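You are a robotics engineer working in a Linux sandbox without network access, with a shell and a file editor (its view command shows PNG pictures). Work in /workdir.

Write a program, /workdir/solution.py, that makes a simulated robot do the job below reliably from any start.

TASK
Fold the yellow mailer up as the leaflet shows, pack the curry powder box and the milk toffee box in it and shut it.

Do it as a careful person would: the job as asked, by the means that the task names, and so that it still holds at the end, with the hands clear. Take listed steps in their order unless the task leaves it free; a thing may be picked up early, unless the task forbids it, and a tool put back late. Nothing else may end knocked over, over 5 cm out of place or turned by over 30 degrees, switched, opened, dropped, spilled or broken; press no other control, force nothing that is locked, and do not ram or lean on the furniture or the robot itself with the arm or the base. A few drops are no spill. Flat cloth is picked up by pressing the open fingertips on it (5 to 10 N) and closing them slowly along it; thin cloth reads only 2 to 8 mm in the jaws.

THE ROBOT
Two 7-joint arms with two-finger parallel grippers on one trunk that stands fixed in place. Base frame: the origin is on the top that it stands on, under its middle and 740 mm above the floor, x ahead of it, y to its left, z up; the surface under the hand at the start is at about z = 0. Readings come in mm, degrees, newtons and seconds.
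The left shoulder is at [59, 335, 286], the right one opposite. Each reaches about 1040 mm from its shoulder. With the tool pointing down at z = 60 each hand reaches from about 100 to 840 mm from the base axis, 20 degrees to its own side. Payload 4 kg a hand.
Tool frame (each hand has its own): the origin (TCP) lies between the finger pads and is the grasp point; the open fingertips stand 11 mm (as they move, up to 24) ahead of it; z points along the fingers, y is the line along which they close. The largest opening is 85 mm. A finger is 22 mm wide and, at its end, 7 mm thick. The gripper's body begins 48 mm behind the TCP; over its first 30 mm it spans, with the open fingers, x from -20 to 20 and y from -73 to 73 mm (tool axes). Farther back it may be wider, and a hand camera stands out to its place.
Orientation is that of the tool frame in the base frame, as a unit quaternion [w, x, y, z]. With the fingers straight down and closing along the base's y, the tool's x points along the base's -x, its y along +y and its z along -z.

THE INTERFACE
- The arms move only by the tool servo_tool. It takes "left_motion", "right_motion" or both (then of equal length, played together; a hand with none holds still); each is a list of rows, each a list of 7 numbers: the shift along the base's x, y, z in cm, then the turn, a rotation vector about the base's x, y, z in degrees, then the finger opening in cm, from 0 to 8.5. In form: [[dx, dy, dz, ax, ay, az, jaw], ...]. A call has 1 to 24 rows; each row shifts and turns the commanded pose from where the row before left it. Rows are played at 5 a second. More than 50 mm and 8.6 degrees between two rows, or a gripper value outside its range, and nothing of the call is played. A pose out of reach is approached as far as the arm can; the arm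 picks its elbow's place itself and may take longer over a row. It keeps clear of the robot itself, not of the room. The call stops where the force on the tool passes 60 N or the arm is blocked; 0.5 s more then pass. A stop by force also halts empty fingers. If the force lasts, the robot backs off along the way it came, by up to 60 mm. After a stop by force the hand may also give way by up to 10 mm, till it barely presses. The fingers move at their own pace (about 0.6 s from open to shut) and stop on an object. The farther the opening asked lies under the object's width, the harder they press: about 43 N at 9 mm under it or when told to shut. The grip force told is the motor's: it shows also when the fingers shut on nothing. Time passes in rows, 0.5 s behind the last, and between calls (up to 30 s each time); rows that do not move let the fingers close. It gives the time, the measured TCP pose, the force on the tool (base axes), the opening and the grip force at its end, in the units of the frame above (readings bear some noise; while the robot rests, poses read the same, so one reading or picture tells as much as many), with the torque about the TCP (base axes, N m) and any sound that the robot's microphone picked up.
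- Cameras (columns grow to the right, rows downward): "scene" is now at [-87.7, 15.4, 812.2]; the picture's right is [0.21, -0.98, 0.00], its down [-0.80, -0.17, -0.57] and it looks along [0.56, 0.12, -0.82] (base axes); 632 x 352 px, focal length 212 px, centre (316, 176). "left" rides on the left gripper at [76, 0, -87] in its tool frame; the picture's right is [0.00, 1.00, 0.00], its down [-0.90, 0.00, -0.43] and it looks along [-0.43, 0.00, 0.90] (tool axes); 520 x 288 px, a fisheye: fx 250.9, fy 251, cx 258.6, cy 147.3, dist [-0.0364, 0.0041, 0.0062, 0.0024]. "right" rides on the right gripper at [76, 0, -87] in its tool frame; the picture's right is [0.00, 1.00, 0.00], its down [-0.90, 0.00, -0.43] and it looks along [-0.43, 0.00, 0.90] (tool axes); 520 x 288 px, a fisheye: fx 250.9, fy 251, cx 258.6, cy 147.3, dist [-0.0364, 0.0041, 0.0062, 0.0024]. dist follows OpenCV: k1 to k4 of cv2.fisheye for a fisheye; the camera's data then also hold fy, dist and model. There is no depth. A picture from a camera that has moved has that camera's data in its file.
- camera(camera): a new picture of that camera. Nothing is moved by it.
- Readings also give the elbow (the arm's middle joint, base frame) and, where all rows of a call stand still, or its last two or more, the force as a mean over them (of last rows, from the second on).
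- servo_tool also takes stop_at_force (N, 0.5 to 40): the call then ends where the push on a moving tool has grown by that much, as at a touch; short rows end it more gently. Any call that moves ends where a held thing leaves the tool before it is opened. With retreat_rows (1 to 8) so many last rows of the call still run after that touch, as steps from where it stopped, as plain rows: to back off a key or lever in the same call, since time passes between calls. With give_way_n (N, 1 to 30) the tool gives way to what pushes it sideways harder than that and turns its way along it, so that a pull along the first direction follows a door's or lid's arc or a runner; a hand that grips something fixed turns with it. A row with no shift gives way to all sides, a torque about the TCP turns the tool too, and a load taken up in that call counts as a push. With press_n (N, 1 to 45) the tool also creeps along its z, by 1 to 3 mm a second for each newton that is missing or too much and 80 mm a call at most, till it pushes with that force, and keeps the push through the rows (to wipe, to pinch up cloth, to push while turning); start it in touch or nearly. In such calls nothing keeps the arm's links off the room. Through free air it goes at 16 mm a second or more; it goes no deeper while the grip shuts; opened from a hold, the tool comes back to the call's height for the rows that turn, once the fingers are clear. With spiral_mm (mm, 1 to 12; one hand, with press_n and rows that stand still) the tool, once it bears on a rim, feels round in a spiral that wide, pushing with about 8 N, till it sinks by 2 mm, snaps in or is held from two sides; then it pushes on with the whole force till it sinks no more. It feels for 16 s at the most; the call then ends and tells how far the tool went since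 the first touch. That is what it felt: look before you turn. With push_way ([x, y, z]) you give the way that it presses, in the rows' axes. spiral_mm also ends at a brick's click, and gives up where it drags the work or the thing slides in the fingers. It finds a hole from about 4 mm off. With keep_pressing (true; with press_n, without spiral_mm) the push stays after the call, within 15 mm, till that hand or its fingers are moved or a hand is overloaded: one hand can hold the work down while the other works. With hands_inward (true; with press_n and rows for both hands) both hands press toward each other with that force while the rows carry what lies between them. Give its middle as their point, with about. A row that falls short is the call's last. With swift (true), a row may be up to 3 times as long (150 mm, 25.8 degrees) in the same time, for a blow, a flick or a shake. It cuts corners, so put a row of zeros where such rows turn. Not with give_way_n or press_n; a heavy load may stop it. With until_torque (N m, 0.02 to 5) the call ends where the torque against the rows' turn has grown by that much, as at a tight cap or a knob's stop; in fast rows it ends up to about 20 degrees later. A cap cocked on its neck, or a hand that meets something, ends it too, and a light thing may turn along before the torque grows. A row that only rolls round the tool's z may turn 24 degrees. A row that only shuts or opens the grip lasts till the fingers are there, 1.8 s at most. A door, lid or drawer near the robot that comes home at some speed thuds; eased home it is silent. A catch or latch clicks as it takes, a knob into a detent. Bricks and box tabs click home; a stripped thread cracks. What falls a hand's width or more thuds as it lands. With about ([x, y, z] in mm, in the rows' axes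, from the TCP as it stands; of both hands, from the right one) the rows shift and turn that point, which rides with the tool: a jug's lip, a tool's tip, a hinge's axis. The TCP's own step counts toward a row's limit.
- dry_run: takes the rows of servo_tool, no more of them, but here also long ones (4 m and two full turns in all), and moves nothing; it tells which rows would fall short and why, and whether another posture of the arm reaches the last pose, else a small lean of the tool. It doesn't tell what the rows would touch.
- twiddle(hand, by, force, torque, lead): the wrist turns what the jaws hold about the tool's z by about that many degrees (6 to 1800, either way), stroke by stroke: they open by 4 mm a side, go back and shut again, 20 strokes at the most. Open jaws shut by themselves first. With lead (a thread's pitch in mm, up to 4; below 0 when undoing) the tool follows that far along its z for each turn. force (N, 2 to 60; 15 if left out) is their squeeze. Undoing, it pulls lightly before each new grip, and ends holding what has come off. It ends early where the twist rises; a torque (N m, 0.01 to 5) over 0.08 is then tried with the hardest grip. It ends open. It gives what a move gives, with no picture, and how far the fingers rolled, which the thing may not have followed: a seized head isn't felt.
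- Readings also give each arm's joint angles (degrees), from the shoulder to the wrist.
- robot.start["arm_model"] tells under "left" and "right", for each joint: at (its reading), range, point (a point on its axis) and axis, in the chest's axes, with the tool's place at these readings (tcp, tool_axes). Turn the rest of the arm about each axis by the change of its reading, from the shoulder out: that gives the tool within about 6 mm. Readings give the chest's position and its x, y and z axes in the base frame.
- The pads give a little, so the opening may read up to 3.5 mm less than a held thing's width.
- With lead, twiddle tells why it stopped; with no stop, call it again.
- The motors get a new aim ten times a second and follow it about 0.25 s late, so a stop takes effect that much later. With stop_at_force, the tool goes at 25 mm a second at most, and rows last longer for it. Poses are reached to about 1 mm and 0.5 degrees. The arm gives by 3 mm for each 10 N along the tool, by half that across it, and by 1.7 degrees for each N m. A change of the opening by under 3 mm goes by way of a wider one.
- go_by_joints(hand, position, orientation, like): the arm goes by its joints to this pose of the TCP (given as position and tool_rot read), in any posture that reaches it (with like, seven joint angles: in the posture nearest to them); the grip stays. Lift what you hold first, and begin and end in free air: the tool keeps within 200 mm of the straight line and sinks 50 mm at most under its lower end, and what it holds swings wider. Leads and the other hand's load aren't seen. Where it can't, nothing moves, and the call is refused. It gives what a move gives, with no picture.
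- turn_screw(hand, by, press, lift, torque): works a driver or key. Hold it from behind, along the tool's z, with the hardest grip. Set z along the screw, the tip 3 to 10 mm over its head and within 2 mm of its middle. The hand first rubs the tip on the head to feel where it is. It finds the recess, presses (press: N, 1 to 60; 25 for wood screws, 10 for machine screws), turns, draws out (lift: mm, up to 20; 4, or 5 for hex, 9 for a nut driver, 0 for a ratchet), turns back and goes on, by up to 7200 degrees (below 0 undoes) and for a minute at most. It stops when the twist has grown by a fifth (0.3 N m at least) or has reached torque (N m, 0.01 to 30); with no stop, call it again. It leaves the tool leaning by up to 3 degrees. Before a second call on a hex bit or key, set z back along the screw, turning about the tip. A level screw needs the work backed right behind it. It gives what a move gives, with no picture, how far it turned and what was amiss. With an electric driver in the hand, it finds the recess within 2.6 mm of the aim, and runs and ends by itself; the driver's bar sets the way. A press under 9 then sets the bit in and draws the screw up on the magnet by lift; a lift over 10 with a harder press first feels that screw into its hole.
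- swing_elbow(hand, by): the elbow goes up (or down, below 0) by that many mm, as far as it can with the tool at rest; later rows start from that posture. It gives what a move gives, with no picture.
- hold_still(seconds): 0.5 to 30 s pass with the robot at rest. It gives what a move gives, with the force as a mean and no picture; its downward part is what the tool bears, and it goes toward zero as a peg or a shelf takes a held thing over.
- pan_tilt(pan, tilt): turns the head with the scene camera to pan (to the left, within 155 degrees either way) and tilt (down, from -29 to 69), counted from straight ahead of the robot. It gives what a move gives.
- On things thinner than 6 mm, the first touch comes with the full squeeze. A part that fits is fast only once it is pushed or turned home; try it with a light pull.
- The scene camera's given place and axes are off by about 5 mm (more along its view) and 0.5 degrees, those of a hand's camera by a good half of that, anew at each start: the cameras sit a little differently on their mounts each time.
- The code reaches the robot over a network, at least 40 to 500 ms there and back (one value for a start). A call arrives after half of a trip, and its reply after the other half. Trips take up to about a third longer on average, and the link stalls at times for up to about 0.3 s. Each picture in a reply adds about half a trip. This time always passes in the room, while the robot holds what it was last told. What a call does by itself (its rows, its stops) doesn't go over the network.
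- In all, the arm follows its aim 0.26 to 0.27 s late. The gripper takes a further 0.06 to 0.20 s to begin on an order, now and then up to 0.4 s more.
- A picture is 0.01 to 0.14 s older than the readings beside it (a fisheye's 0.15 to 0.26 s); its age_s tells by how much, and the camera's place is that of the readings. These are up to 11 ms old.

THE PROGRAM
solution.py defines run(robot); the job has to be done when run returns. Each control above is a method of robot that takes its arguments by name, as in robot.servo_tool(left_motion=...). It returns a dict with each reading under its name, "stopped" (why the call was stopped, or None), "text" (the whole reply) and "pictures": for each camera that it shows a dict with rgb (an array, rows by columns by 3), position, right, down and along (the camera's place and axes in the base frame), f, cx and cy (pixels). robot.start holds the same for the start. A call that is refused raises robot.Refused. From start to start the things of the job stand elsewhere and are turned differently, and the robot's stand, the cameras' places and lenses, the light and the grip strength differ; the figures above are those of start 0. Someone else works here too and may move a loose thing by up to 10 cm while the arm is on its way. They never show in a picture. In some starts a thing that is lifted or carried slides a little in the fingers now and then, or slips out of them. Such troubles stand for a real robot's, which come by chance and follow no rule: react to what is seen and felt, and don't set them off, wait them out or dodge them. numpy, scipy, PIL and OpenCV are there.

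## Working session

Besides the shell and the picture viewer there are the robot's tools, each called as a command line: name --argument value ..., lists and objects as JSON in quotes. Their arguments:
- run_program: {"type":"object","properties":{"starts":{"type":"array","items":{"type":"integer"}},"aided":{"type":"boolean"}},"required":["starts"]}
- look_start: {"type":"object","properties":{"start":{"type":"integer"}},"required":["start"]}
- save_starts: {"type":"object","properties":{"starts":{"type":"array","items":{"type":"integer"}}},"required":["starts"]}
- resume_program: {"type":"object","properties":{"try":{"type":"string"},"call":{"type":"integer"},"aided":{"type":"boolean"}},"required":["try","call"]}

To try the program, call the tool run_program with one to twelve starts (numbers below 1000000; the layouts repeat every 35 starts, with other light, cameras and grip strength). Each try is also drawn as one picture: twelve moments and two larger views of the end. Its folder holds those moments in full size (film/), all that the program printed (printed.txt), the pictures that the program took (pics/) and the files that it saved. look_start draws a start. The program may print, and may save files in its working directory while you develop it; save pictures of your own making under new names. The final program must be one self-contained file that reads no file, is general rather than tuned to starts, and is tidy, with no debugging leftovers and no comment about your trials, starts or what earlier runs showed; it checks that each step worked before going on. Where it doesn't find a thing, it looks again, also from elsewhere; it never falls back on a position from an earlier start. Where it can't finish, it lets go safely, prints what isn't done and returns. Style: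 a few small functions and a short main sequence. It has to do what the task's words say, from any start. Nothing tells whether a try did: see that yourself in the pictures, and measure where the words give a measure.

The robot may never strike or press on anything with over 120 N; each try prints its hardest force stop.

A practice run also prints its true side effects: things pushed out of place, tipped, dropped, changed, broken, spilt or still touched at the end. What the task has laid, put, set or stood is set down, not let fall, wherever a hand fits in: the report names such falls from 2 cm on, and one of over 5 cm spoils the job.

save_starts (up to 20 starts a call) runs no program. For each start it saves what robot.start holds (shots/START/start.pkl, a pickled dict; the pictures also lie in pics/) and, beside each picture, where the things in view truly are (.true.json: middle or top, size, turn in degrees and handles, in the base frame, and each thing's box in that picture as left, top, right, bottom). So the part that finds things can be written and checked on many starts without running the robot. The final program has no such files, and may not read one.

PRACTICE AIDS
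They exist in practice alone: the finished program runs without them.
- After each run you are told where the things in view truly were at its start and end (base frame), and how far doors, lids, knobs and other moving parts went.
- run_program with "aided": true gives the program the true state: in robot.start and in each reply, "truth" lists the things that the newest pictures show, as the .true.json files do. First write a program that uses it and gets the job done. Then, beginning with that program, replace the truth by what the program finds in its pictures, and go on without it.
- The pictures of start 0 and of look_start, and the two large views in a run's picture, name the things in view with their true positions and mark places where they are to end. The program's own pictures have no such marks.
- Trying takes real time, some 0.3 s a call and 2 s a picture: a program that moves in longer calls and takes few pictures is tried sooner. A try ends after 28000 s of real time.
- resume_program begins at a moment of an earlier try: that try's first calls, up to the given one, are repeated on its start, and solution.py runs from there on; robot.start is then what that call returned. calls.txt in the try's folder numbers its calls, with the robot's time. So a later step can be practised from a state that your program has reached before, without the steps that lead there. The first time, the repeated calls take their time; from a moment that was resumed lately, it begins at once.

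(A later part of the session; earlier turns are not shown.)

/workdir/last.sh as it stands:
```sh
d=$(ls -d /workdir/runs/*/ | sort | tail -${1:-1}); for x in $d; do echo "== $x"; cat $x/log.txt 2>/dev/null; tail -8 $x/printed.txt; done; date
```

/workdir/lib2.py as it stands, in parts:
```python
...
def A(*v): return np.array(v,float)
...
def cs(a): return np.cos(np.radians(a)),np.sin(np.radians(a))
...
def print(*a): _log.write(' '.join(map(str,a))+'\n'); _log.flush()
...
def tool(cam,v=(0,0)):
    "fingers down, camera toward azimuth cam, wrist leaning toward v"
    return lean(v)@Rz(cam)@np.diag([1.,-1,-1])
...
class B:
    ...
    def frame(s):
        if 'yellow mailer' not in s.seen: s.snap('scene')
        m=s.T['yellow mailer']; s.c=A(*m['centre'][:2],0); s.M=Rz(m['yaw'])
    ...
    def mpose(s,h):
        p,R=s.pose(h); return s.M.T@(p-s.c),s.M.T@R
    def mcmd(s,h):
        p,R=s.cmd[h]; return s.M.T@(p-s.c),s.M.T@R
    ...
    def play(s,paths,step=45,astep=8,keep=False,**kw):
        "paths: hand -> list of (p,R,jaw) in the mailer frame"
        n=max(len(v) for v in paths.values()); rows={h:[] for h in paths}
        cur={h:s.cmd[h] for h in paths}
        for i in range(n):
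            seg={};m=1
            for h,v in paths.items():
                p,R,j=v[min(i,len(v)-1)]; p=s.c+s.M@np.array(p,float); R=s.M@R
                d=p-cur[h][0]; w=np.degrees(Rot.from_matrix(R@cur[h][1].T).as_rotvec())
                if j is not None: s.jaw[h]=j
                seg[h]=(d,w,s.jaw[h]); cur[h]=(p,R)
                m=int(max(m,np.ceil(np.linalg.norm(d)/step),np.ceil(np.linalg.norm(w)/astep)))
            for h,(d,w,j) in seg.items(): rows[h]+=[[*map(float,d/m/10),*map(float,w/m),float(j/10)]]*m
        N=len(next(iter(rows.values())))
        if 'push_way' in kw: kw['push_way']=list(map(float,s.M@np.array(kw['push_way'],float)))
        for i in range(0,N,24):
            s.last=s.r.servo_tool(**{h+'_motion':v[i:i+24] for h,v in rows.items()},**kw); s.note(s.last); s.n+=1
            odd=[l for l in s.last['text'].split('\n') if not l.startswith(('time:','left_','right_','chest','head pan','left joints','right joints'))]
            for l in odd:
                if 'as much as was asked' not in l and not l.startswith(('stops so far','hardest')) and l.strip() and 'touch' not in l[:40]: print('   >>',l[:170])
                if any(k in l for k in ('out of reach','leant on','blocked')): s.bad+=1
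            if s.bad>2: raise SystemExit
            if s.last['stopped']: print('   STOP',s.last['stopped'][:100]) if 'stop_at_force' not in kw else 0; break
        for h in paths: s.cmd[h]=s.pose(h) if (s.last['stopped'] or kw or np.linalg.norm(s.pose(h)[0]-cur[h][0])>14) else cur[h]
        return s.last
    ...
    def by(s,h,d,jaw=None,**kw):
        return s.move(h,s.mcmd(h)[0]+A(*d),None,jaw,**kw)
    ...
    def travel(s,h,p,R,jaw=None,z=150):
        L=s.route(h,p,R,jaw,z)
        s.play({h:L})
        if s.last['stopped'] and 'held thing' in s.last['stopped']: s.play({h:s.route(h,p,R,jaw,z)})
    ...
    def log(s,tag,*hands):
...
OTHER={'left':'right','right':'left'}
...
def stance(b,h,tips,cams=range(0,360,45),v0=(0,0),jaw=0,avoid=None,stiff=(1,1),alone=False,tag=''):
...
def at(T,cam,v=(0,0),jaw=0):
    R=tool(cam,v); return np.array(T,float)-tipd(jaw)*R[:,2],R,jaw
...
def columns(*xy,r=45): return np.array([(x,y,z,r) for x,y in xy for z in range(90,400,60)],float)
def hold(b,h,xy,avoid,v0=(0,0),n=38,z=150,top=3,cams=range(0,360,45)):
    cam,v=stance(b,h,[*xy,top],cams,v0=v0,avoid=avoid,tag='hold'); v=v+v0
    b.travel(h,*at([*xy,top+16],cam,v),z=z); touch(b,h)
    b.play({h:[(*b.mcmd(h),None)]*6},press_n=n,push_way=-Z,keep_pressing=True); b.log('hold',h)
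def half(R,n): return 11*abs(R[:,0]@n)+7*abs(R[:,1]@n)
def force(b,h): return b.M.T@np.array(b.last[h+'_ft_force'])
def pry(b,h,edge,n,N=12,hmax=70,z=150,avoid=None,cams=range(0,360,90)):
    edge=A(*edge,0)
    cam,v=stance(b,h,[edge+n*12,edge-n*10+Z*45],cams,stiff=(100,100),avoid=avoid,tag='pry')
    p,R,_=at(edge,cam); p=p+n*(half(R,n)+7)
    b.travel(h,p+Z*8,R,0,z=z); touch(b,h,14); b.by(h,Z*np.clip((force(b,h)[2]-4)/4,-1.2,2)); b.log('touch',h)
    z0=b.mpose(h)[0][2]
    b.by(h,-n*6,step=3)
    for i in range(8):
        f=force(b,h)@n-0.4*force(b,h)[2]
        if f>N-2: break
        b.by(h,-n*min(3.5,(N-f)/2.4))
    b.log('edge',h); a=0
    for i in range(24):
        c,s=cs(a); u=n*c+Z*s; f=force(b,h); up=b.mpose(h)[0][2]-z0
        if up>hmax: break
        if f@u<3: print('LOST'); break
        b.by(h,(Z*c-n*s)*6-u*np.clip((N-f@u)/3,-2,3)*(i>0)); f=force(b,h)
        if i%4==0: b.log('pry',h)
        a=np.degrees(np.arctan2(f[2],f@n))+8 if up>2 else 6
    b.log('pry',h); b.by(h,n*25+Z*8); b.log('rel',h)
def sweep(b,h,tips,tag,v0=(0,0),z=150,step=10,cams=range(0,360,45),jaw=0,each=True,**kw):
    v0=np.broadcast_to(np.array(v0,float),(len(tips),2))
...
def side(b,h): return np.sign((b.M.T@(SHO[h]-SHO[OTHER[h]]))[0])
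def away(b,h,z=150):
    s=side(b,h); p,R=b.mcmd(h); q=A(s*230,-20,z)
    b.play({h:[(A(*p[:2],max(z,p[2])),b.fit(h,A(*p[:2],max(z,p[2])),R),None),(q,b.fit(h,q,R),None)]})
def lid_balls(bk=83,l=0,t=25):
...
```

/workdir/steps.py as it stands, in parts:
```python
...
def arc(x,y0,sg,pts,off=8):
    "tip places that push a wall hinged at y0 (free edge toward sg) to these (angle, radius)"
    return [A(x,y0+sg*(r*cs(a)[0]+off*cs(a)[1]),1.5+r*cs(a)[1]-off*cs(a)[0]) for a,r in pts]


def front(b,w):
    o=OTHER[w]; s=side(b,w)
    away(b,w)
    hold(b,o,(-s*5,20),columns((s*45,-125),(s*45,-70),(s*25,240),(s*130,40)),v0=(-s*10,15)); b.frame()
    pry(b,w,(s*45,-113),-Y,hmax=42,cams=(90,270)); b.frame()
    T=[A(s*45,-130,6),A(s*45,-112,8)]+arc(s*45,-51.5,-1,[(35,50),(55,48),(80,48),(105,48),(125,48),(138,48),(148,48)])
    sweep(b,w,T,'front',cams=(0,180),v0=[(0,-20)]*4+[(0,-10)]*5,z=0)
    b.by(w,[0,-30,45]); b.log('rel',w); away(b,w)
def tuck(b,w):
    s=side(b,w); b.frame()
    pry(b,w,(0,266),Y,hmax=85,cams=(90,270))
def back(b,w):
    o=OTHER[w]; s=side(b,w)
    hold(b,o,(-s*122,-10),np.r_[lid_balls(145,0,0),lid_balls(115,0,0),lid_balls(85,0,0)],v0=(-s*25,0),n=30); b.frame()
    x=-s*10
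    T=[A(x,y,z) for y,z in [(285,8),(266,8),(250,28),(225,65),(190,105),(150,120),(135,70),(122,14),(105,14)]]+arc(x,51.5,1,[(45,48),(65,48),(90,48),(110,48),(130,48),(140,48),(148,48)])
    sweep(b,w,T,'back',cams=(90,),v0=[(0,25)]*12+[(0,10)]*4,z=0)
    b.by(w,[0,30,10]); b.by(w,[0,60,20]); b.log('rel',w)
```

```bash
cd /workdir; ./last.sh | cut -c1-140 | head -80
```

```text
== /workdir/runs/027_start12/
  0  165.5 STATION    | rt=2 Lid=82 rw=-1 Tk=1 B=21 lw=-1 | m[0. 0. 2.] yaw-120
  4  176.3 front      L[ -9.4  36.3 134.7] f[ 0.3 -1.2  0.7] j0.0 g29 | rt=2 Tk=1 Lid=81 rw=-1 lw=-1 B=21 | m[0. 0. 2.] yaw-120
  5  179.1 push       L[ -9.3 171.2 123.8] f[ 0.1 -0.5  0.6] j0.0 g26 | rt=2 Tk=1 Lid=41 lw=-1 rw=-1 B=9 | m[0. 0. 2.] yaw-120
  7  183.3 rel        L[ -7.6  45.7 133.6] f[ 0.5 -0.1  0.1] j0.0 g29 | rt=2 Tk=1 Lid=62 B=15 lw=-1 rw=-1 | m[0. 0. 2.] yaw-120
  8  186.6 push       L[ -8.6 201.6  78.9] f[-0.8 -0.1 -0.5] j0.0 g26 | rt=2 Tk=1 Lid=22 lw=-1 rw=-1 B=3 | m[-0.9 -0.5  2. ] yaw-120
 10  191.2 rel        L[ -7.8  47.  134.7] f[ 0.1 -1.1  0.1] j0.0 g29 | rt=2 Lid=45 B=12 Tk=1 rw=-1 lw=-1 | m[-0.9 -0.5  2. ] yaw-120
 11  194.9 push       L[ -8.5 206.9  42. ] f[ 1.1 -0.2  0.7] j0.0 g26 | rt=2 Tk=1 Lid=9 lw=-1 rw=-1 | m[-0.9 -0.5  2. ] yaw-120
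 13  199.9 rel        L[ -7.4  44.6 133.5] f[-0.8  0.4  0.3] j0.0 g29 | rt=2 B=8 Lid=30 rw=-1 lw=-1 Tk=1 | m[-0.9 -0.5  2. ] yaw-120
 14  203.7 push       L[ -7.7 205.2  30.3] f[-0.4  0.5  0.5] j0.0 g26 | rt=2 Tk=1 Lid=1 lw=-1 rw=-1 | m[-0.9 -0.5  2. ] yaw-120
 16  208.7 rel        L[ -7.1  46.5 134.1] f[-0.5 -0.7 -0.1] j0.0 g29 | rt=2 B=7 Lid=22 lw=-1 | m[-0.9 -0.5  2. ] yaw-120
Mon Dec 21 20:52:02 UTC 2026
```

```bash
cd /workdir; python3 - <<'E'
s=open('lib2.py').read()
s=s.replace("def pry(b,h,edge,n,N=12,hmax=70,","def pry(b,h,edge,n,N=12,r=None,hmax=70,")
s=s.replace("""        a=np.degrees(np.arctan2(f[2],f@n))+8 if up>2 else 6
""","""        a=np.degrees(np.arctan2(f[2],f@n))+8 if up>2 else 6
        if r: a=np.degrees(np.arcsin((b.mpose(h)[0][2]-z0+3)/r))
""").replace("if i%4==0: b.log('pry',h)","if i%4==0 or r: b.log('pry',h)")
s=s.replace("""            if s.last['stopped']: print(""","""            if s.last['stopped'] and 'limit' in s.last['stopped']: s.log('HARD',*paths); raise SystemExit
            if s.last['stopped']: print(""")
open('lib2.py','w').write(s)
s=open('steps.py').read()
s=s[:s.index('def front(')]
s+='''
def front(b,w):
    o=OTHER[w]; s=side(b,w)
    away(b,w)
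    hold(b,o,(-s*5,15),np.r_[columns((s*45,-125),(s*45,-70)),lid_balls(83,-10,0)],v0=(-s*15,5)); b.frame()
    pry(b,w,(s*45,-113),-Y,N=16,r=61.5,hmax=40,cams=(90,270)); b.frame()
    T=[A(s*45,-130,6),A(s*45,-112,8)]+arc(s*45,-51.5,-1,[(35,50),(55,48),(80,48),(105,48),(125,48),(138,48),(148,48)])
    sweep(b,w,T,'front',cams=(0,180),v0=[(0,-20)]*4+[(0,-10)]*5,z=0)
    b.by(w,[0,-30,45]); b.log('rel',w); away(b,w)
def back(b,w):
    o=OTHER[w]; s=side(b,w)
    away(b,w)
    hold(b,o,(-s*25,3),lid_balls(110,0,0),v0=(-s*10,-25),cams=(225,270,315)); b.frame()
    x=-s*10
    pry(b,w,(x,266),Y,hmax=85,cams=(90,270)); b.frame()
    cam,v=stance(b,w,[A(x,260,10),A(x,180,100)],(0,180),v0=(0,25),jaw=50,stiff=(1,100),tag='scoop'); v=v+(0,25)
    R=tool(cam,v); bk=R[:,1]*np.sign(R[1,1])
    scoop=[at(A(x,y,z)-25*bk,cam,v,50) for y,z in [(280,6),(262,6),(246,28),(222,65),(185,103)]]
    b.travel(w,*scoop[0],z=0)
    for q in scoop[1:]: b.play({w:[q]},step=12); b.log('scoop',w)
    b.play({w:[(b.mcmd(w)[0]+bk*12,R,0)]*4}); b.log('pinch',w)
    H=A(x,51.5,1.5); T=b.mpose(w)[0]+24*R[:,2]-H; r=np.hypot(*T[1:]); a=np.degrees(np.arctan2(T[2],T[1])); print('r,a',r,a)
    for i in range(30):
        u=A(0,*cs(a)); t=-force(b,w)@u
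        r+=np.clip((14-t)/3,-2,4 if t<3 else 2); a+=3 if t<8 else 6
        if a>103: break
        b.play({w:[at(H+r*A(0,*cs(a)),cam,(v[0],min(25,90-a+5)))]},step=8); b.log(f'pull{a:.0f} {r:.0f}',w)
    b.play({w:[(*b.mcmd(w),30)]*2}); b.by(w,[0,20,45]); b.log('rel',w)
    T=[A(x+s*30,y,z) for y,z in [(215,14),(140,14),(115,20)]]+arc(x+s*30,51.5,1,[(55,48),(70,48),(90,48),(110,48),(130,48),(140,48),(148,48)])
    sweep(b,w,T,'back',cams=(90,),v0=[(0,25)]*6+[(0,15)]*4,z=240)
    b.by(w,[0,30,10]); b.by(w,[0,90,10]); b.log('rel',w)
'''
open('steps.py','w').write(s)
E
cat lib2.py drag.py steps.py > solution.py; cat >> solution.py <<'E'
def run(robot):
    b=B(robot); b.frame(); b.log('STATION')
    back(b,'left')
E
```

```text
(no output)
```

resume_program --try "025_start12" --call 42 --aided true

```text
start 12: the program ran to its end; ended at 84 s after 5 calls; force stops 1, the hardest at 60 N; side effects: parcel is still touched; picture: runs/028_start12/film.png
truly, at the start (base frame, mm): yellow mailer middle [466.0, 427.0, 2.0], turned -174.0 degrees; curry powder box middle [843.0, 416.0, 9.0], turned 21.0 degrees; yellow mailer inside top [466.0, 423.0, 3.0], turned -174.0 degrees; milk toffee box middle [213.0, 219.0, 9.0], turned -95.0 degrees; leaflet middle [530.0, 46.0, 133.0], turned 180.0 degrees; yellow mailer front wall middle [457.0, 509.0, 2.0], turned to 0.0 degrees (shut 90.0, open 0.0); yellow mailer right front ear middle [350.0, 496.0, 2.0], turned to -0.0 degrees (shut 90.0, open 0.0); yellow mailer right outer wall middle [348.0, 414.0, 2.0], turned to -0.0 degrees (shut 90.0, open 0.0); yellow mailer right wall top middle [314.0, 411.0, 2.0], turned to -0.0 degrees (shut 90.0, open 0.0); yellow mailer back wall middle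 [475.0, 346.0, 2.0], turned to -0.0 degrees (shut 90.0, open 0.0); yellow mailer right back ear middle [368.0, 336.0, 2.0], turned to 0.0 degrees (shut 90.0, open 0.0); yellow mailer right inner wall middle [281.0, 407.0, 2.0], turned to -0.0 degrees (shut 90.0, open 0.0); yellow mailer left front ear middle [564.0, 519.0, 2.0], turned to -0.0 degrees (shut 90.0, open 0.0); yellow mailer left outer wall middle [584.0, 440.0, 2.0], turned to -0.0 degrees (shut 90.0, open 0.0); yellow mailer left back ear middle [581.0, 359.0, 2.0], turned to 0.0 degrees (shut 90.0, open 0.0); yellow mailer left wall top middle [618.0, 444.0, 2.0], turned to -0.0 degrees (shut 90.0, open 0.0)
truly, at the end (base frame, mm): yellow mailer middle [374.0, 408.0, 2.0], turned -121.0 degrees; curry powder box middle [843.0, 416.0, 9.0], turned 21.0 degrees; yellow mailer inside top [378.0, 406.0, 3.0], turned -121.0 degrees; milk toffee box middle [199.0, -60.0, 9.0], turned -95.0 degrees; yellow mailer right outer wall middle [313.0, 306.0, 2.0], turned to 0.4 degrees (shut 90.0, open 0.0); yellow mailer front wall middle [304.0, 450.0, 2.0], turned to 0.2 degrees (shut 90.0, open 0.0); yellow mailer back wall middle [445.0, 365.0, 2.0], turned to 0.0 degrees (shut 90.0, open 0.0); yellow mailer right front ear middle [250.0, 357.0, 2.0], turned to 0.3 degrees (shut 90.0, open 0.0); yellow mailer right wall top middle [296.0, 277.0, 2.0], turned to -0.2 degrees (shut 90.0, open 0.0); yellow mailer right inner wall middle [279.0, 248.0, 2.0], turned to 0.3 degrees (shut 90.0, open 0.0); yellow mailer left inner wall middle [470.0, 567.0, 2.0], turned to 0.0 degrees (shut 90.0, open 0.0); yellow mailer left outer wall middle [435.0, 510.0, 2.0], turned to 0.0 degrees (shut 90.0, open 0.0);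 yellow mailer left wall top middle [453.0, 539.0, 2.0], turned to 0.5 degrees (shut 90.0, open 0.0); yellow mailer left front ear middle [360.0, 541.0, 2.0], turned to 0.0 degrees (shut 90.0, open 0.0); yellow mailer left back ear middle [499.0, 459.0, 2.0], turned to 0.2 degrees (shut 90.0, open 0.0); yellow mailer lid middle [514.0, 324.0, 2.0], turned to -0.0 degrees (shut 90.0, open 0.0)
truly, parts that move: yellow mailer front wall turns from 90 (shut) to 0 (open) degrees: 0 at the start, 0 to 0.2 on the way, 0.2 at the end; yellow mailer right front ear turns from 90 (shut) to 0 (open) degrees: -0 at the start, -0 to 0.3 on the way, 0.3 at the end; yellow mailer right outer wall turns from 90 (shut) to 0 (open) degrees: -0 at the start, -0 to 0.4 on the way, 0.4 at the end; yellow mailer right wall top turns from 90 (shut) to 0 (open) degrees: -0 at the start, -0.2 to -0 on the way, -0.2 at the end; yellow mailer back wall turns from 90 (shut) to 0 (open) degrees: -0 at the start, -0 to -0 on the way, 0 at the end; yellow mailer right back ear turns from 90 (shut) to 0 (open) degrees: 0 at the start, 0 to 0.4 on the way, 0.4 at the end; yellow mailer right inner wall turns from 90 (shut) to 0 (open) degrees: -0 at the start, -0 to 0.3 on the way, 0.3 at the end; yellow mailer left front ear turns from 90 (shut) to 0 (open) degrees: -0 at the start, -0 to -0 on the way, 0 at the end
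```

```bash
cd /workdir; ./last.sh | cut -c1-140 | head -80
```

```text
== /workdir/runs/028_start12/
  0   71.1 STATION    |  | m[0. 0. 2.] yaw-121
   stance hold right cam 270 lean [20.  5.] bad 0 {'other': 34, 'mast': 58, 'own': 541, 'table': 40, 'avoid': 28}
   >> stopped in row 6 (right hand): the force on the tool passed its limit at 60 N (the readings are from after the stop); the commanded po
  5   84.0 HARD       R[31.6 -4.5 27.2] f[ 1.2 -0.3  3.1] j0.1 g29 |  | m[-5.3 -0.9  2. ] yaw-121
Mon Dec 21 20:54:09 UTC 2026
```

```bash
cd /workdir; python3 - <<'E'
s=open('lib2.py').read()
s=s.replace("""    b.play({h:[(*b.mcmd(h),None)]*6},press_n=n,push_way=-Z,keep_pressing=True); b.log('hold',h)
""","""    for i in range(4):
        e=force(b,h)-n*Z; z=b.mpose(h)[1][:,2]
        if np.linalg.norm(e)<4: break
        b.by(h,0.17*(e+z*(z@e)),step=4); b.log('hold',h)
""").replace("n=38,z=150,top=3","n=36,z=150,top=3")
open('lib2.py','w').write(s)
E
cat lib2.py drag.py steps.py > solution.py; cat >> solution.py <<'E'
def run(robot):
    b=B(robot); b.frame(); b.log('STATION')
    back(b,'left')
E
```

```text
(no output)
```

resume_program --try "025_start12" --call 42 --aided true

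```text
start 12: the program ran to its end; ended at 166 s after 65 calls; force stops 0; side effects: parcel is still touched; parcel back is still touched; picture: runs/029_start12/film.png
truly, at the start (base frame, mm): yellow mailer middle [466.0, 427.0, 2.0], turned -174.0 degrees; curry powder box middle [843.0, 416.0, 9.0], turned 21.0 degrees; yellow mailer inside top [466.0, 423.0, 3.0], turned -174.0 degrees; milk toffee box middle [213.0, 219.0, 9.0], turned -95.0 degrees; leaflet middle [530.0, 46.0, 133.0], turned 180.0 degrees; yellow mailer front wall middle [457.0, 509.0, 2.0], turned to 0.0 degrees (shut 90.0, open 0.0); yellow mailer right front ear middle [350.0, 496.0, 2.0], turned to -0.0 degrees (shut 90.0, open 0.0); yellow mailer right outer wall middle [348.0, 414.0, 2.0], turned to -0.0 degrees (shut 90.0, open 0.0); yellow mailer right wall top middle [314.0, 411.0, 2.0], turned to -0.0 degrees (shut 90.0, open 0.0); yellow mailer back wall middle [475.0, 346.0, 2.0], turned to -0.0 degrees (shut 90.0, open 0.0); yellow mailer right back ear middle [368.0, 336.0, 2.0], turned to 0.0 degrees (shut 90.0, open 0.0); yellow mailer right inner wall middle [281.0, 407.0, 2.0], turned to -0.0 degrees (shut 90.0, open 0.0); yellow mailer left front ear middle [564.0, 519.0, 2.0], turned to -0.0 degrees (shut 90.0, open 0.0); yellow mailer left outer wall middle [584.0, 440.0, 2.0], turned to -0.0 degrees (shut 90.0, open 0.0); yellow mailer left back ear middle [581.0, 359.0, 2.0], turned to 0.0 degrees (shut 90.0, open 0.0); yellow mailer left wall top middle [618.0, 444.0, 2.0], turned to -0.0 degrees (shut 90.0, open 0.0)
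truly, at the end (base frame, mm): yellow mailer middle [329.0, 440.0, 2.0], turned -122.0 degrees; curry powder box middle [843.0, 416.0, 9.0], turned 21.0 degrees; yellow mailer inside top [332.0, 438.0, 3.0], turned -122.0 degrees; milk toffee box middle [199.0, -60.0, 9.0], turned -95.0 degrees; yellow mailer back wall middle [399.0, 396.0, 2.0], turned to 0.6 degrees (shut 90.0, open 0.0); yellow mailer right back ear middle [340.0, 306.0, 2.0], turned to 0.3 degrees (shut 90.0, open 0.0); yellow mailer lid middle [467.0, 354.0, 2.0], turned to -1.0 degrees (shut 90.0, open 0.0); yellow mailer right outer wall middle [266.0, 339.0, 2.0], turned to 0.1 degrees (shut 90.0, open 0.0); yellow mailer left lid wing middle [519.0, 438.0, 2.0], turned to 0.2 degrees (shut 90.0, open 0.0); yellow mailer tuck flap middle [532.0, 313.0, 2.0], turned to 0.7 degrees (shut 90.0, open 0.0); yellow mailer right lid wing middle [414.0, 269.0, 2.0], turned to 0.2 degrees (shut 90.0, open 0.0); yellow mailer right wall top middle [248.0, 310.0, 2.0], turned to -0.2 degrees (shut 90.0, open 0.0); yellow mailer left back ear middle [454.0, 488.0, 2.0], turned to 0.2 degrees (shut 90.0, open 0.0); yellow mailer front wall middle [260.0, 483.0, 2.0], turned to 0.1 degrees (shut 90.0, open 0.0); yellow mailer right front ear middle [204.0, 391.0, 2.0], turned to 0.2 degrees (shut 90.0, open 0.0); yellow mailer right inner wall middle [231.0, 282.0, 2.0], turned to 0.2 degrees (shut 90.0, open 0.0)
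truly, parts that move: yellow mailer front wall turns from 90 (shut) to 0 (open) degrees: 0 at the start, 0 to 0.1 on the way, 0.1 at the end; yellow mailer right front ear turns from 90 (shut) to 0 (open) degrees: -0 at the start, -0 to 0.2 on the way, 0.2 at the end; yellow mailer right outer wall turns from 90 (shut) to 0 (open) degrees: -0 at the start, -0 to 0.1 on the way, 0.1 at the end; yellow mailer right wall top turns from 90 (shut) to 0 (open) degrees: -0 at the start, -0.2 to -0 on the way, -0.2 at the end; yellow mailer back wall turns from 90 (shut) to 0 (open) degrees: -0 at the start, -0 to 3.5 on the way, 0.6 at the end; yellow mailer right back ear turns from 90 (shut) to 0 (open) degrees: 0 at the start, 0 to 0.3 on the way, 0.3 at the end; yellow mailer right inner wall turns from 90 (shut) to 0 (open) degrees: -0 at the start, -0 to 0.3 on the way, 0.2 at the end; yellow mailer left front ear turns from 90 (shut) to 0 (open) degrees: -0 at the start, -0 to 0.2 on the way, 0.2 at the end
```

```bash
cd /workdir; ./last.sh | cut -c1-140 | head -80
```

```text
== /workdir/runs/029_start12/
  0   71.1 STATION    |  | m[0. 0. 2.] yaw-121
   stance hold right cam 270 lean [20.  5.] bad 0 {'other': 34, 'mast': 58, 'own': 541, 'table': 40, 'avoid': 28}
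  5   82.5 hold       R[32.9 -3.8 26.3] f[ 3.9 -1.2 10.6] j0.1 g29 |  | m[-3.6  0.2  2. ] yaw-121
  6   83.6 hold       R[30.1 -3.7 26. ] f[ 6.5 -0.4 18.1] j0.1 g29 |  | m[-5.8 -0.   2. ] yaw-121
  7   84.7 hold       R[30.2 -3.7 25.8] f[ 8.3 -0.3 23.4] j0.1 g28 |  | m[-5.8 -0.   2. ] yaw-121
  8   85.6 hold       R[30.2 -3.7 25.7] f[ 8.5 -0.9 26.5] j0.1 g29 |  | m[-5.8 -0.   2. ] yaw-121
   stance pry left cam 90 lean [0. 0.] bad 0 {'other': -4, 'mast': 256, 'own': 439, 'table': 49}
 12   95.5 touch      L[  9.1 283.3  23.9] f[ 0.1 -0.4  2.2] j0.0 g30 |  | m[0. 0. 2.] yaw-121
 21  103.9 edge       L[  9.7 252.4  23.9] f[-0.3  5.   2.5] j0.0 g26 |  | m[ -1.2 -25.2   2. ] yaw-121
 22  104.8 pry        L[  9.9 249.9  27.6] f[-0.6  2.6 -0.6] j0.0 g26 | B=1 | m[ -1.9 -28.    2. ] yaw-121
LOST
 22  104.8 pry        L[  9.9 249.9  27.6] f[-0.6  2.6 -0.6] j0.0 g26 | B=1 | m[ -1.9 -28.    2. ] yaw-121
 23  105.9 rel        L[ 10.2 273.3  36.7] f[-0.9 -0.5 -0.4] j0.0 g29 |  | m[ -1.9 -28.    2. ] yaw-121
   stance scoop left cam 0 lean [15.  0.] bad 0 {'other': -21, 'mast': 247, 'own': 351, 'table': 37}
   >> left hand out of reach, approached as far as the arm can: row 14 (row 14: the arm would meet the other arm; short by 1.0 mm and 4.0 de
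 25  112.4 scoop      L[ 16.4 250.3  34.4] f[ 1.   2.8 -0.4] j51.2 g2 |  | m[0. 0. 2.] yaw-121
 26  113.7 scoop      L[ 16.8 235.   55.9] f[-0.2  3.8  0.3] j51.2 g1 | Tk=1 B=4 Lid=4 | m[ -0.7 -14.4   2. ] yaw-122
 27  115.2 scoop      L[ 16.9 210.3  92.2] f[-1.   0.1  0.8] j50.4 g0 | B=1 Tk=1 Lid=-1 | m[ -1.9 -28.    2. ] yaw-122
 28  116.9 scoop      L[ 16.7 172.3 130.2] f[0.5 0.4 0.3] j50.4 g0 | B=1 Lid=-1 Tk=1 | m[ -1.9 -28.    2. ] yaw-122
 29  118.4 pinch      L[ 16.  183.4 124.5] f[0.3 0.8 0.1] j0.0 g26 | B=1 Lid=-1 Tk=1 | m[ -1.9 -28.    2. ] yaw-122
r,a 158.98608002955152 39.92775384721768
 30  119.4 pull43 163 L[ 15.9 183.  132.6] f[0.3 0.2 0.4] j0.0 g27 | B=1 Lid=-1 Tk=1 | m[ -1.9 -28.    2. ] yaw-122
 31  120.5 pull46 167 L[ 15.7 179.7 141.4] f[-0.1 -1.1  0.1] j0.0 g27 | B=1 Lid=-1 Tk=1 | m[ -1.9 -28.    2. ] yaw-122
 32  121.6 pull49 171 L[ 16.1 176.1 150.3] f[-0.7  0.   0. ] j0.0 g28 | B=1 Lid=-1 Tk=1 | m[ -1.9 -28.    2. ] yaw-122
 33  122.7 pull52 175 L[ 16.  170.7 159.5] f[ 0.8 -0.2 -0.6] j0.0 g27 | B=1 Lid=-1 Tk=1 | m[ -1.9 -28.    2. ] yaw-122
 34  123.9 pull55 179 L[ 15.4 166.4 167.7] f[ 0.7 -0.2 -0.4] j0.0 g27 | B=1 Lid=-1 Tk=1 | m[ -1.9 -28.    2. ] yaw-122
 35  125.0 pull58 183 L[ 15.8 160.7 176.6] f[ 0.5 -0.2  0.3] j0.0 g28 | B=1 Lid=-1 | m[ -1.9 -28.    2. ] yaw-122
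 36  126.1 pull61 187 L[ 15.  154.2 184.1] f[ 0.8 -0.2 -0.9] j0.0 g28 | B=1 Lid=-1 | m[ -1.9 -28.    2. ] yaw-122
 37  127.2 pull64 191 L[ 16.5 147.3 194.2] f[0.5 0.2 0.8] j0.0 g27 | B=1 Lid=-1 | m[ -1.9 -28.    2. ] yaw-122
 38  128.3 pull67 195 L[ 15.2 139.9 201.4] f[0.4 0.6 0.4] j0.0 g28 | B=1 Lid=-1 | m[ -1.9 -28.    2. ] yaw-122
 39  129.4 pull70 199 L[ 15.2 131.3 209.5] f[-0.4 -0.3  0.1] j0.0 g28 | B=1 Lid=-1 | m[ -1.9 -28.    2. ] yaw-122
 40  130.5 pull73 203 L[ 15.6 122.  216.2] f[ 0.2 -0.8 -0.5] j0.0 g28 | B=1 Lid=-1 | m[ -1.9 -28.    2. ] yaw-122
 41  131.6 pull76 207 L[ 16.5 110.5 222.3] f[-0.7  0.3 -0.4] j0.0 g27 | B=1 Lid=-1 | m[ -1.9 -28.    2. ] yaw-122
 42  132.7 pull79 211 L[ 16.4 100.1 229.7] f[-0.2 -0.4  0.3] j0.0 g28 | B=1 Lid=-1 | m[ -1.9 -28.    2. ] yaw-122
 43  134.0 pull82 215 L[ 15.3  89.  235.4] f[ 0.4 -0.5  0.2] j0.0 g27 | B=1 Lid=-1 | m[ -1.9 -28.    2. ] yaw-122
 44  135.1 pull85 219 L[ 16.3  76.9 241.3] f[ 0.7  0.4 -0.6] j0.0 g27 | B=1 Lid=-1 | m[ -1.9 -28.    2. ] yaw-122
 45  136.2 pull88 223 L[ 16.5  64.3 245.6] f[-0.6  0.4 -0.7] j0.0 g27 | B=1 Lid=-1 | m[ -1.9 -28.    2. ] yaw-122
 46  137.3 pull91 227 L[ 15.7  51.8 250.8] f[-0.7 -0.3  0. ] j0.0 g27 | B=1 Lid=-1 | m[ -1.9 -28.    2. ] yaw-122
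 47  138.5 pull94 231 L[ 15.9  38.5 254.1] f[ 1.7 -0.9 -0.6] j0.0 g27 | B=1 Lid=-1 | m[ -1.9 -28.    2. ] yaw-122
 48  139.6 pull97 235 L[ 16.3  24.3 256.7] f[ 0.6  0.4 -0.2] j0.0 g27 | B=1 Lid=-1 | m[ -1.9 -28.    2. ] yaw-122
 49  140.7 pull100 239 L[ 16.3  10.7 259.3] f[-0.3 -0.2  0.6] j0.0 g27 | B=1 Lid=-1 | m[ -1.9 -28.    2. ] yaw-122
 50  141.8 pull103 243 L[ 16.8  -3.8 261.1] f[-0.1 -0.1  0.3] j0.0 g28 | B=1 Lid=-1 | m[ -1.9 -28.    2. ] yaw-122
 52  144.5 rel        L[ 18.3  16.8 305.7] f[-0.4 -0.   0.1] j29.9 g0 | B=1 Lid=-1 | m[ -1.9 -28.    2. ] yaw-122
   stance back left cam 90 lean [-20. -35.] bad 0 {'other': 9, 'mast': 277, 'own': 229, 'table': 57}
 55  153.5 back       L[-29.6 138.2  34.6] f[-0.4 -0.5  0.3] j0.0 g29 | Lid=-1 B=1 Tk=1 | m[ -1.9 -28.    2. ] yaw-122
 56  154.8 back       L[-28.6 113.8  39.9] f[-0.2 -0.5  0.5] j0.0 g29 | Lid=-1 B=1 Tk=1 | m[ -1.9 -28.    2. ] yaw-122
 57  156.3 back       L[-29.6  83.7  56.3] f[-0.2 -0.2  0.2] j0.0 g29 | B=1 Lid=-1 Tk=1 | m[ -1.9 -28.    2. ] yaw-122
 58  157.4 back       L[-28.5  73.6  64.4] f[-0.2 -1.  -0.4] j0.0 g29 | B=1 Lid=-1 Tk=1 | m[ -1.9 -28.    2. ] yaw-122
 59  158.6 back       L[-28.5  58.3  69.9] f[ 0.8 -0.3  0. ] j0.0 g29 | B=1 Lid=-1 | m[ -1.9 -28.    2. ] yaw-122
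 60  159.9 back       L[-29.   37.4  69.1] f[ 0.2  0.1 -0.3] j0.0 g29 | B=1 Lid=-1 | m[ -1.9 -28.    2. ] yaw-122
 61  161.0 back       L[-28.7  21.8  63.9] f[-1.  -0.4 -0.2] j0.0 g29 | B=1 Lid=-1 | m[ -1.9 -28.    2. ] yaw-122
 62  161.9 back       L[-28.8  14.3  58.9] f[ 0.3 -0.4 -0.1] j0.0 g29 | B=1 Lid=-1 | m[ -1.9 -28.    2. ] yaw-122
 63  162.8 back       L[-29.    9.5  54. ] f[-0.8 -0.2 -0.4] j0.0 g29 | B=1 Lid=-1 | m[ -1.9 -28.    2. ] yaw-122
 65  165.9 rel        L[-28.8 129.8  74.5] f[ 0.4 -0.1 -0.2] j0.0 g29 | B=1 Lid=-1 Tk=1 | m[ -1.9 -28.    2. ] yaw-122
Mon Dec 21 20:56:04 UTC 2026
```

```bash
cd /workdir; python3 - <<'E'
s=open('lib2.py').read()
i=s.index("    for i in range(4):\n        e=force"); j=s.index("def half(")
s=s[:i]+"""    for k in (0.5,1): b.play({h:[(*b.mcmd(h),None)]*5},press_n=n*k,push_way=-Z,keep_pressing=True)
    b.log('hold',h)
"""+s[j:]
s=s.replace("n=36,z=150,top=3","n=34,z=150,top=3").replace("print('LOST'); break","b.log('LOST',h,OTHER[h]); raise SystemExit")
open('lib2.py','w').write(s)
s=open('steps.py').read()
s=s[:s.index('def front(')]
s+='''
def front(b,w):
    o=OTHER[w]; s=side(b,w)
    away(b,w)
    hold(b,o,(-s*5,18),np.r_[columns((s*45,-125),(s*45,-70)),lid_balls(65,25,0)],v0=(-s*15,0)); b.frame()
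    pry(b,w,(s*45,-113),-Y,N=16,r=61.5,hmax=40,cams=(90,270)); b.frame()
    T=[A(s*45,-130,6),A(s*45,-112,8)]+arc(s*45,-51.5,-1,[(35,50),(55,48),(80,48),(105,48),(125,48),(138,48),(148,48)])
    sweep(b,w,T,'front',cams=(0,180),v0=[(0,-20)]*4+[(0,-10)]*5,z=0)
    b.by(w,[0,-30,45]); b.log('rel',w); away(b,w)
def back(b,w):
    o=OTHER[w]; s=side(b,w); b.frame()
    x=s*5
    pry(b,w,(x,266),Y,hmax=85,cams=(90,270)); b.frame()
    cam,v=stance(b,w,[A(x,260,10),A(x,180,100)],(0,180),v0=(0,25),jaw=50,stiff=(1,100),tag='scoop'); v=v+(0,25)
    R=tool(cam,v); bk=R[:,1]*np.sign(R[1,1])
    scoop=[at(A(x,y,z)-25*bk,cam,v,50) for y,z in [(280,6),(262,6),(246,28),(222,65),(185,103)]]
    b.travel(w,*scoop[0],z=0)
    for q in scoop[1:]: b.play({w:[q]},step=12); b.log('scoop',w)
    b.play({w:[(b.mcmd(w)[0]+bk*12,R,0)]*4}); b.log('pinch',w)
    H=A(x,51.5,1.5); T=b.mpose(w)[0]+24*R[:,2]-H; r=np.hypot(*T[1:]); a=np.degrees(np.arctan2(T[2],T[1])); print('r,a',r,a)
    for i in range(30):
        u=A(0,*cs(a)); t=-force(b,w)@u
        r+=np.clip((13-t)/3,-2,4 if t<3 else 2); a+=3 if t<8 else 6
        if a>90: break
        if r>210: raise SystemExit
        b.play({w:[at(H+r*A(0,*cs(a)),cam,(v[0],min(25,90-a+5)))]},step=8); b.log(f'pull{a:.0f} {r:.0f}',w)
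    b.play({w:[(*b.mcmd(w),30)]*2}); b.by(w,[0,20,45]); b.by(w,[0,110,0]); b.log('rel',w)
    hold(b,o,(-s*122,-10),np.r_[lid_balls(145,10,0),lid_balls(115,20,0),lid_balls(85,20,0)],v0=(-s*25,0),n=30); b.frame()
    x=-s*35
    T=[A(x,y,z) for y,z in [(215,14),(140,14),(115,20)]]+arc(x,51.5,1,[(55,48),(70,48),(90,48),(110,48),(130,48),(140,48),(148,48)])
    sweep(b,w,T,'back',cams=(90,),v0=[(0,25)]*6+[(0,15)]*4,z=240)
    b.by(w,[0,30,10]); b.by(w,[0,90,10]); b.log('rel',w)
'''
open('steps.py','w').write(s)
E
cat lib2.py drag.py steps.py > solution.py; cat >> solution.py <<'E'
def run(robot):
    b=B(robot); b.frame(); b.log('STATION')
    front(b,'left'); back(b,'left')
E
```

```text
(no output)
```

resume_program --try "025_start12" --call 42 --aided true

```text
start 12: the program ran to its end; ended at 153 s after 55 calls; force stops 1, the hardest at 74 N; side effects: parcel is still touched; picture: runs/030_start12/film.png
truly, at the start (base frame, mm): yellow mailer middle [466.0, 427.0, 2.0], turned -174.0 degrees; curry powder box middle [843.0, 416.0, 9.0], turned 21.0 degrees; yellow mailer inside top [466.0, 423.0, 3.0], turned -174.0 degrees; milk toffee box middle [213.0, 219.0, 9.0], turned -95.0 degrees; leaflet middle [530.0, 46.0, 133.0], turned 180.0 degrees; yellow mailer front wall middle [457.0, 509.0, 2.0], turned to 0.0 degrees (shut 90.0, open 0.0); yellow mailer right front ear middle [350.0, 496.0, 2.0], turned to -0.0 degrees (shut 90.0, open 0.0); yellow mailer right outer wall middle [348.0, 414.0, 2.0], turned to -0.0 degrees (shut 90.0, open 0.0); yellow mailer right wall top middle [314.0, 411.0, 2.0], turned to -0.0 degrees (shut 90.0, open 0.0); yellow mailer back wall middle [475.0, 346.0, 2.0], turned to -0.0 degrees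 (shut 90.0, open 0.0); yellow mailer right back ear middle [368.0, 336.0, 2.0], turned to 0.0 degrees (shut 90.0, open 0.0); yellow mailer right inner wall middle [281.0, 407.0, 2.0], turned to -0.0 degrees (shut 90.0, open 0.0); yellow mailer left front ear middle [564.0, 519.0, 2.0], turned to -0.0 degrees (shut 90.0, open 0.0); yellow mailer left outer wall middle [584.0, 440.0, 2.0], turned to -0.0 degrees (shut 90.0, open 0.0); yellow mailer left back ear middle [581.0, 359.0, 2.0], turned to 0.0 degrees (shut 90.0, open 0.0); yellow mailer left wall top middle [618.0, 444.0, 2.0], turned to -0.0 degrees (shut 90.0, open 0.0)
truly, at the end (base frame, mm): yellow mailer middle [377.0, 412.0, 2.0], turned -122.0 degrees; curry powder box middle [843.0, 416.0, 9.0], turned 21.0 degrees; yellow mailer inside top [380.0, 410.0, 3.0], turned -122.0 degrees; milk toffee box middle [199.0, -60.0, 9.0], turned -95.0 degrees; yellow mailer tuck flap middle [579.0, 287.0, 18.0], turned to 0.8 degrees (shut 90.0, open 0.0); yellow mailer back wall middle [447.0, 369.0, 2.0], turned to 0.0 degrees (shut 90.0, open 0.0); yellow mailer front wall middle [325.0, 444.0, 30.0], turned to 71.7 degrees (shut 90.0, open 0.0); yellow mailer lid middle [515.0, 327.0, 8.0], turned to 7.4 degrees (shut 90.0, open 0.0); yellow mailer right outer wall middle [314.0, 311.0, 2.0], turned to 0.1 degrees (shut 90.0, open 0.0); yellow mailer right back ear middle [389.0, 279.0, 2.0], turned to 0.5 degrees (shut 90.0, open 0.0); yellow mailer right front ear middle [269.0, 353.0, 29.0], turned to -0.2 degrees (shut 90.0, open 0.0); yellow mailer left outer wall middle [439.0, 514.0, 2.0], turned to 0.1 degrees (shut 90.0, open 0.0); yellow mailer left back ear middle [502.0, 462.0, 2.0], turned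 to 0.2 degrees (shut 90.0, open 0.0); yellow mailer left front ear middle [382.0, 536.0, 29.0], turned to -0.2 degrees (shut 90.0, open 0.0); yellow mailer right wall top middle [297.0, 282.0, 2.0], turned to -0.2 degrees (shut 90.0, open 0.0); yellow mailer right lid wing middle [463.0, 243.0, 8.0], turned to 0.2 degrees (shut 90.0, open 0.0)
truly, parts that move: yellow mailer front wall turns from 90 (shut) to 0 (open) degrees: 0 at the start, 0 to 139.5 on the way, 71.7 at the end; yellow mailer right front ear turns from 90 (shut) to 0 (open) degrees: -0 at the start, -7.8 to 0.3 on the way, -0.2 at the end; yellow mailer right outer wall turns from 90 (shut) to 0 (open) degrees: -0 at the start, -0 to 0.7 on the way, 0.1 at the end; yellow mailer right wall top turns from 90 (shut) to 0 (open) degrees: -0 at the start, -0.2 to -0 on the way, -0.2 at the end; yellow mailer back wall turns from 90 (shut) to 0 (open) degrees: -0 at the start, -0 to 5 on the way, 0 at the end; yellow mailer right back ear turns from 90 (shut) to 0 (open) degrees: 0 at the start, 0 to 0.5 on the way, 0.5 at the end; yellow mailer right inner wall turns from 90 (shut) to 0 (open) degrees: -0 at the start, -0 to 0.3 on the way, 0.3 at the end; yellow mailer left front ear turns from 90 (shut) to 0 (open) degrees: -0 at the start, -7.8 to 0.1 on the way, -0.2 at the end
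```

```bash
cd /workdir; ./last.sh | cut -c1-140 | head -80
```

```text
== /workdir/runs/030_start12/
  0   71.1 STATION    |  | m[0. 0. 2.] yaw-121
   stance hold right cam 270 lean [0. 0.] bad 1 {'other': 135, 'mast': 121, 'own': 607, 'table': 49, 'avoid': 29}
  6   85.2 hold       R[ 2.9 17.5 25.6] f[14.2  2.6 34. ] j0.1 g28 |  | m[-6.7 -0.5  2. ] yaw-121
   stance pry left cam 270 lean [0. 0.] bad 0 {'other': 15, 'mast': 270, 'own': 175, 'table': 49}
  9   91.2 touch      L[ -45.7 -128.5   23.9] f[-0.7  0.   3.4] j0.0 g29 |  | m[0. 0. 2.] yaw-121
 13   95.3 edge       L[ -46.1 -122.7   24. ] f[ -2.1 -19.1   7.3] j0.0 g26 |  | m[-0.5  0.9  2. ] yaw-121
 14   96.2 pry        L[ -46.9 -121.    27.8] f[ -2.6 -13.9  -0.6] j0.0 g26 | F=3 ro=1 | m[-1.   1.7  2. ] yaw-121
 15   97.1 pry        L[ -46.9 -119.9   33.4] f[ -4.1 -15.3   0.3] j0.0 g26 | F=9 ro=1 | m[-1.   1.7  2. ] yaw-121
 16   98.0 pry        L[ -46.9 -118.7   39.5] f[ -4.6 -15.   -0.3] j0.0 g26 | F=15 ro=1 | m[-1.   1.7  2. ] yaw-121
 17   99.0 pry        L[ -47.1 -116.6   45.1] f[ -4.5 -14.7   0. ] j0.0 g25 | F=20 ro=1 | m[-1.5  2.6  2. ] yaw-121
 18   99.9 pry        L[ -47.4 -113.9   50.8] f[ -3.  -15.4   2.7] j0.0 g26 | F=26 ro=1 | m[-1.5  2.6  2. ] yaw-121
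 19  100.8 pry        L[ -47.5 -110.5   56.3] f[ -3.3 -17.8   6.4] j0.0 g26 | F=32 ro=1 | m[-1.5  2.6  2. ] yaw-122
 20  101.7 pry        L[ -47.6 -106.9   62.2] f[ -3.5 -13.4   6.7] j0.0 g26 | F=38 ro=1 | m[-1.5  2.6  2. ] yaw-122
 21  102.6 pry        L[ -47.5 -101.8   67.9] f[ -3.  -15.1   9.6] j0.0 g26 | F=45 ro=1 | m[-1.5  2.6  2. ] yaw-122
 21  102.6 pry        L[ -47.5 -101.8   67.9] f[ -3.  -15.1   9.6] j0.0 g26 | F=45 ro=1 | m[-1.5  2.6  2. ] yaw-122
 22  103.5 rel        L[ -44.  -119.9   72.9] f[1.1 0.2 0.5] j0.0 g30 | F=18 ro=1 | m[-2.1  3.4  2. ] yaw-122
   stance front left cam 180 lean [-20. -15.] bad 0 {'other': 26, 'mast': 290, 'own': 228, 'table': 40}
 24  109.4 front      L[ -50.8 -129.    24.5] f[ 1.  -5.3  1.2] j0.0 g29 | F=18 ro=1 | m[0. 0. 2.] yaw-122
 25  110.8 front      L[ -52.5 -116.3   41.1] f[-0.2 -6.8  1.9] j0.0 g29 | F=41 ro=1 | m[0. 0. 2.] yaw-122
 26  111.9 front      L[ -51.3 -101.1   52.3] f[-0.9 -2.8 -3.5] j0.0 g29 | F=59 ro=1 | m[0. 0. 2.] yaw-122
 27  113.2 front      L[-50.5 -80.4  65.9] f[ 0.2 -2.9 -2.2] j0.0 g28 | F=80 ro=1 | m[-0.8 -0.5  2. ] yaw-122
 28  114.5 front      L[-50.6 -59.7  68.6] f[ 0.7 -2.5 -0.9] j0.0 g29 | F=102 ro=1 | m[-0.8 -0.5  2. ] yaw-122
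 29  115.7 front      L[-50.8 -43.5  63.9] f[ 0.5 -4.5  0.2] j0.0 g29 | F=121 ro=1 | m[-0.8 -0.5  2. ] yaw-122
 30  116.8 front      L[-50.7 -34.4  59.3] f[-0.3 -3.9  0.4] j0.0 g29 | F=133 | m[-0.8 -0.5  2. ] yaw-122
 31  117.8 front      L[-50.6 -30.3  55.2] f[ 0.7 -7.6  5.9] j0.0 g29 | F=140 lfe=-8 rfe=-8 | m[-0.8 -0.5  2. ] yaw-122
 32  119.1 rel        L[-51.3 -55.1  97.7] f[-1.3 -0.4 -1.1] j0.0 g29 | F=72 | m[-0.8 -0.5  2. ] yaw-122
   stance pry left cam 90 lean [0. 0.] bad 0 {'other': 35, 'mast': 258, 'own': 447, 'table': 49}
 36  130.2 touch      L[ -3.6 280.9  23.7] f[0.6 0.1 1.3] j0.0 g29 | F=72 | m[0. 0. 2.] yaw-122
 38  132.5 edge       L[ -3.9 276.9  24.1] f[-0.3 10.3  0.4] j0.0 g27 | F=72 | m[-0.8 -0.5  2. ] yaw-122
 39  133.4 pry        L[ -3.9 276.7  29.5] f[-0.4  9.1 -0.3] j0.0 g26 | B=1 F=72 Lid=1 | m[-0.3 -1.4  2. ] yaw-122
 43  137.0 pry        L[ -4.8 272.5  55.4] f[-0.9 13.1  1.4] j0.0 g26 | Tk=3 B=2 F=72 Lid=7 | m[-0.6 -2.8  2. ] yaw-122
 47  140.6 pry        L[ -4.7 265.8  78.1] f[-2.2 10.9  1.8] j0.0 g26 | Tk=8 B=4 F=72 Lid=13 | m[-0.6 -2.8  2. ] yaw-122
 51  144.3 pry        L[ -4.7 256.2  99.7] f[-1.  10.3  3.9] j0.0 g26 | Tk=10 B=3 F=72 Lid=22 | m[-1.5 -3.3  2. ] yaw-122
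 53  146.1 pry        L[ -4.3 248.6 109.6] f[-0.5  8.3  3.5] j0.0 g26 | Tk=10 F=72 Lid=30 | m[-1.5 -3.3  2. ] yaw-122
 54  147.2 rel        L[ -4.1 267.5 114.9] f[-0.5  0.3  0.1] j0.0 g29 | F=72 Tk=1 Lid=7 | m[-1.5 -3.3  2. ] yaw-122
   stance scoop left cam 0 lean [20.  0.] bad 0 {'other': -30, 'mast': 245, 'own': 377, 'table': 36}
   >> the left upper arm leant on something, up to 65 N
   >> stopped in row 24 (right hand): the force on the tool passed its limit at 74 N (the readings are from after the stop) (hand on the oth
 55  152.7 HARD       L[  3.6 270.5  44.5] f[ 1.6  0.5 -0.8] j50.6 g0 | Tk=1 F=72 Lid=7 | m[0.8 0.5 2. ] yaw-122
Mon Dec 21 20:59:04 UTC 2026
```

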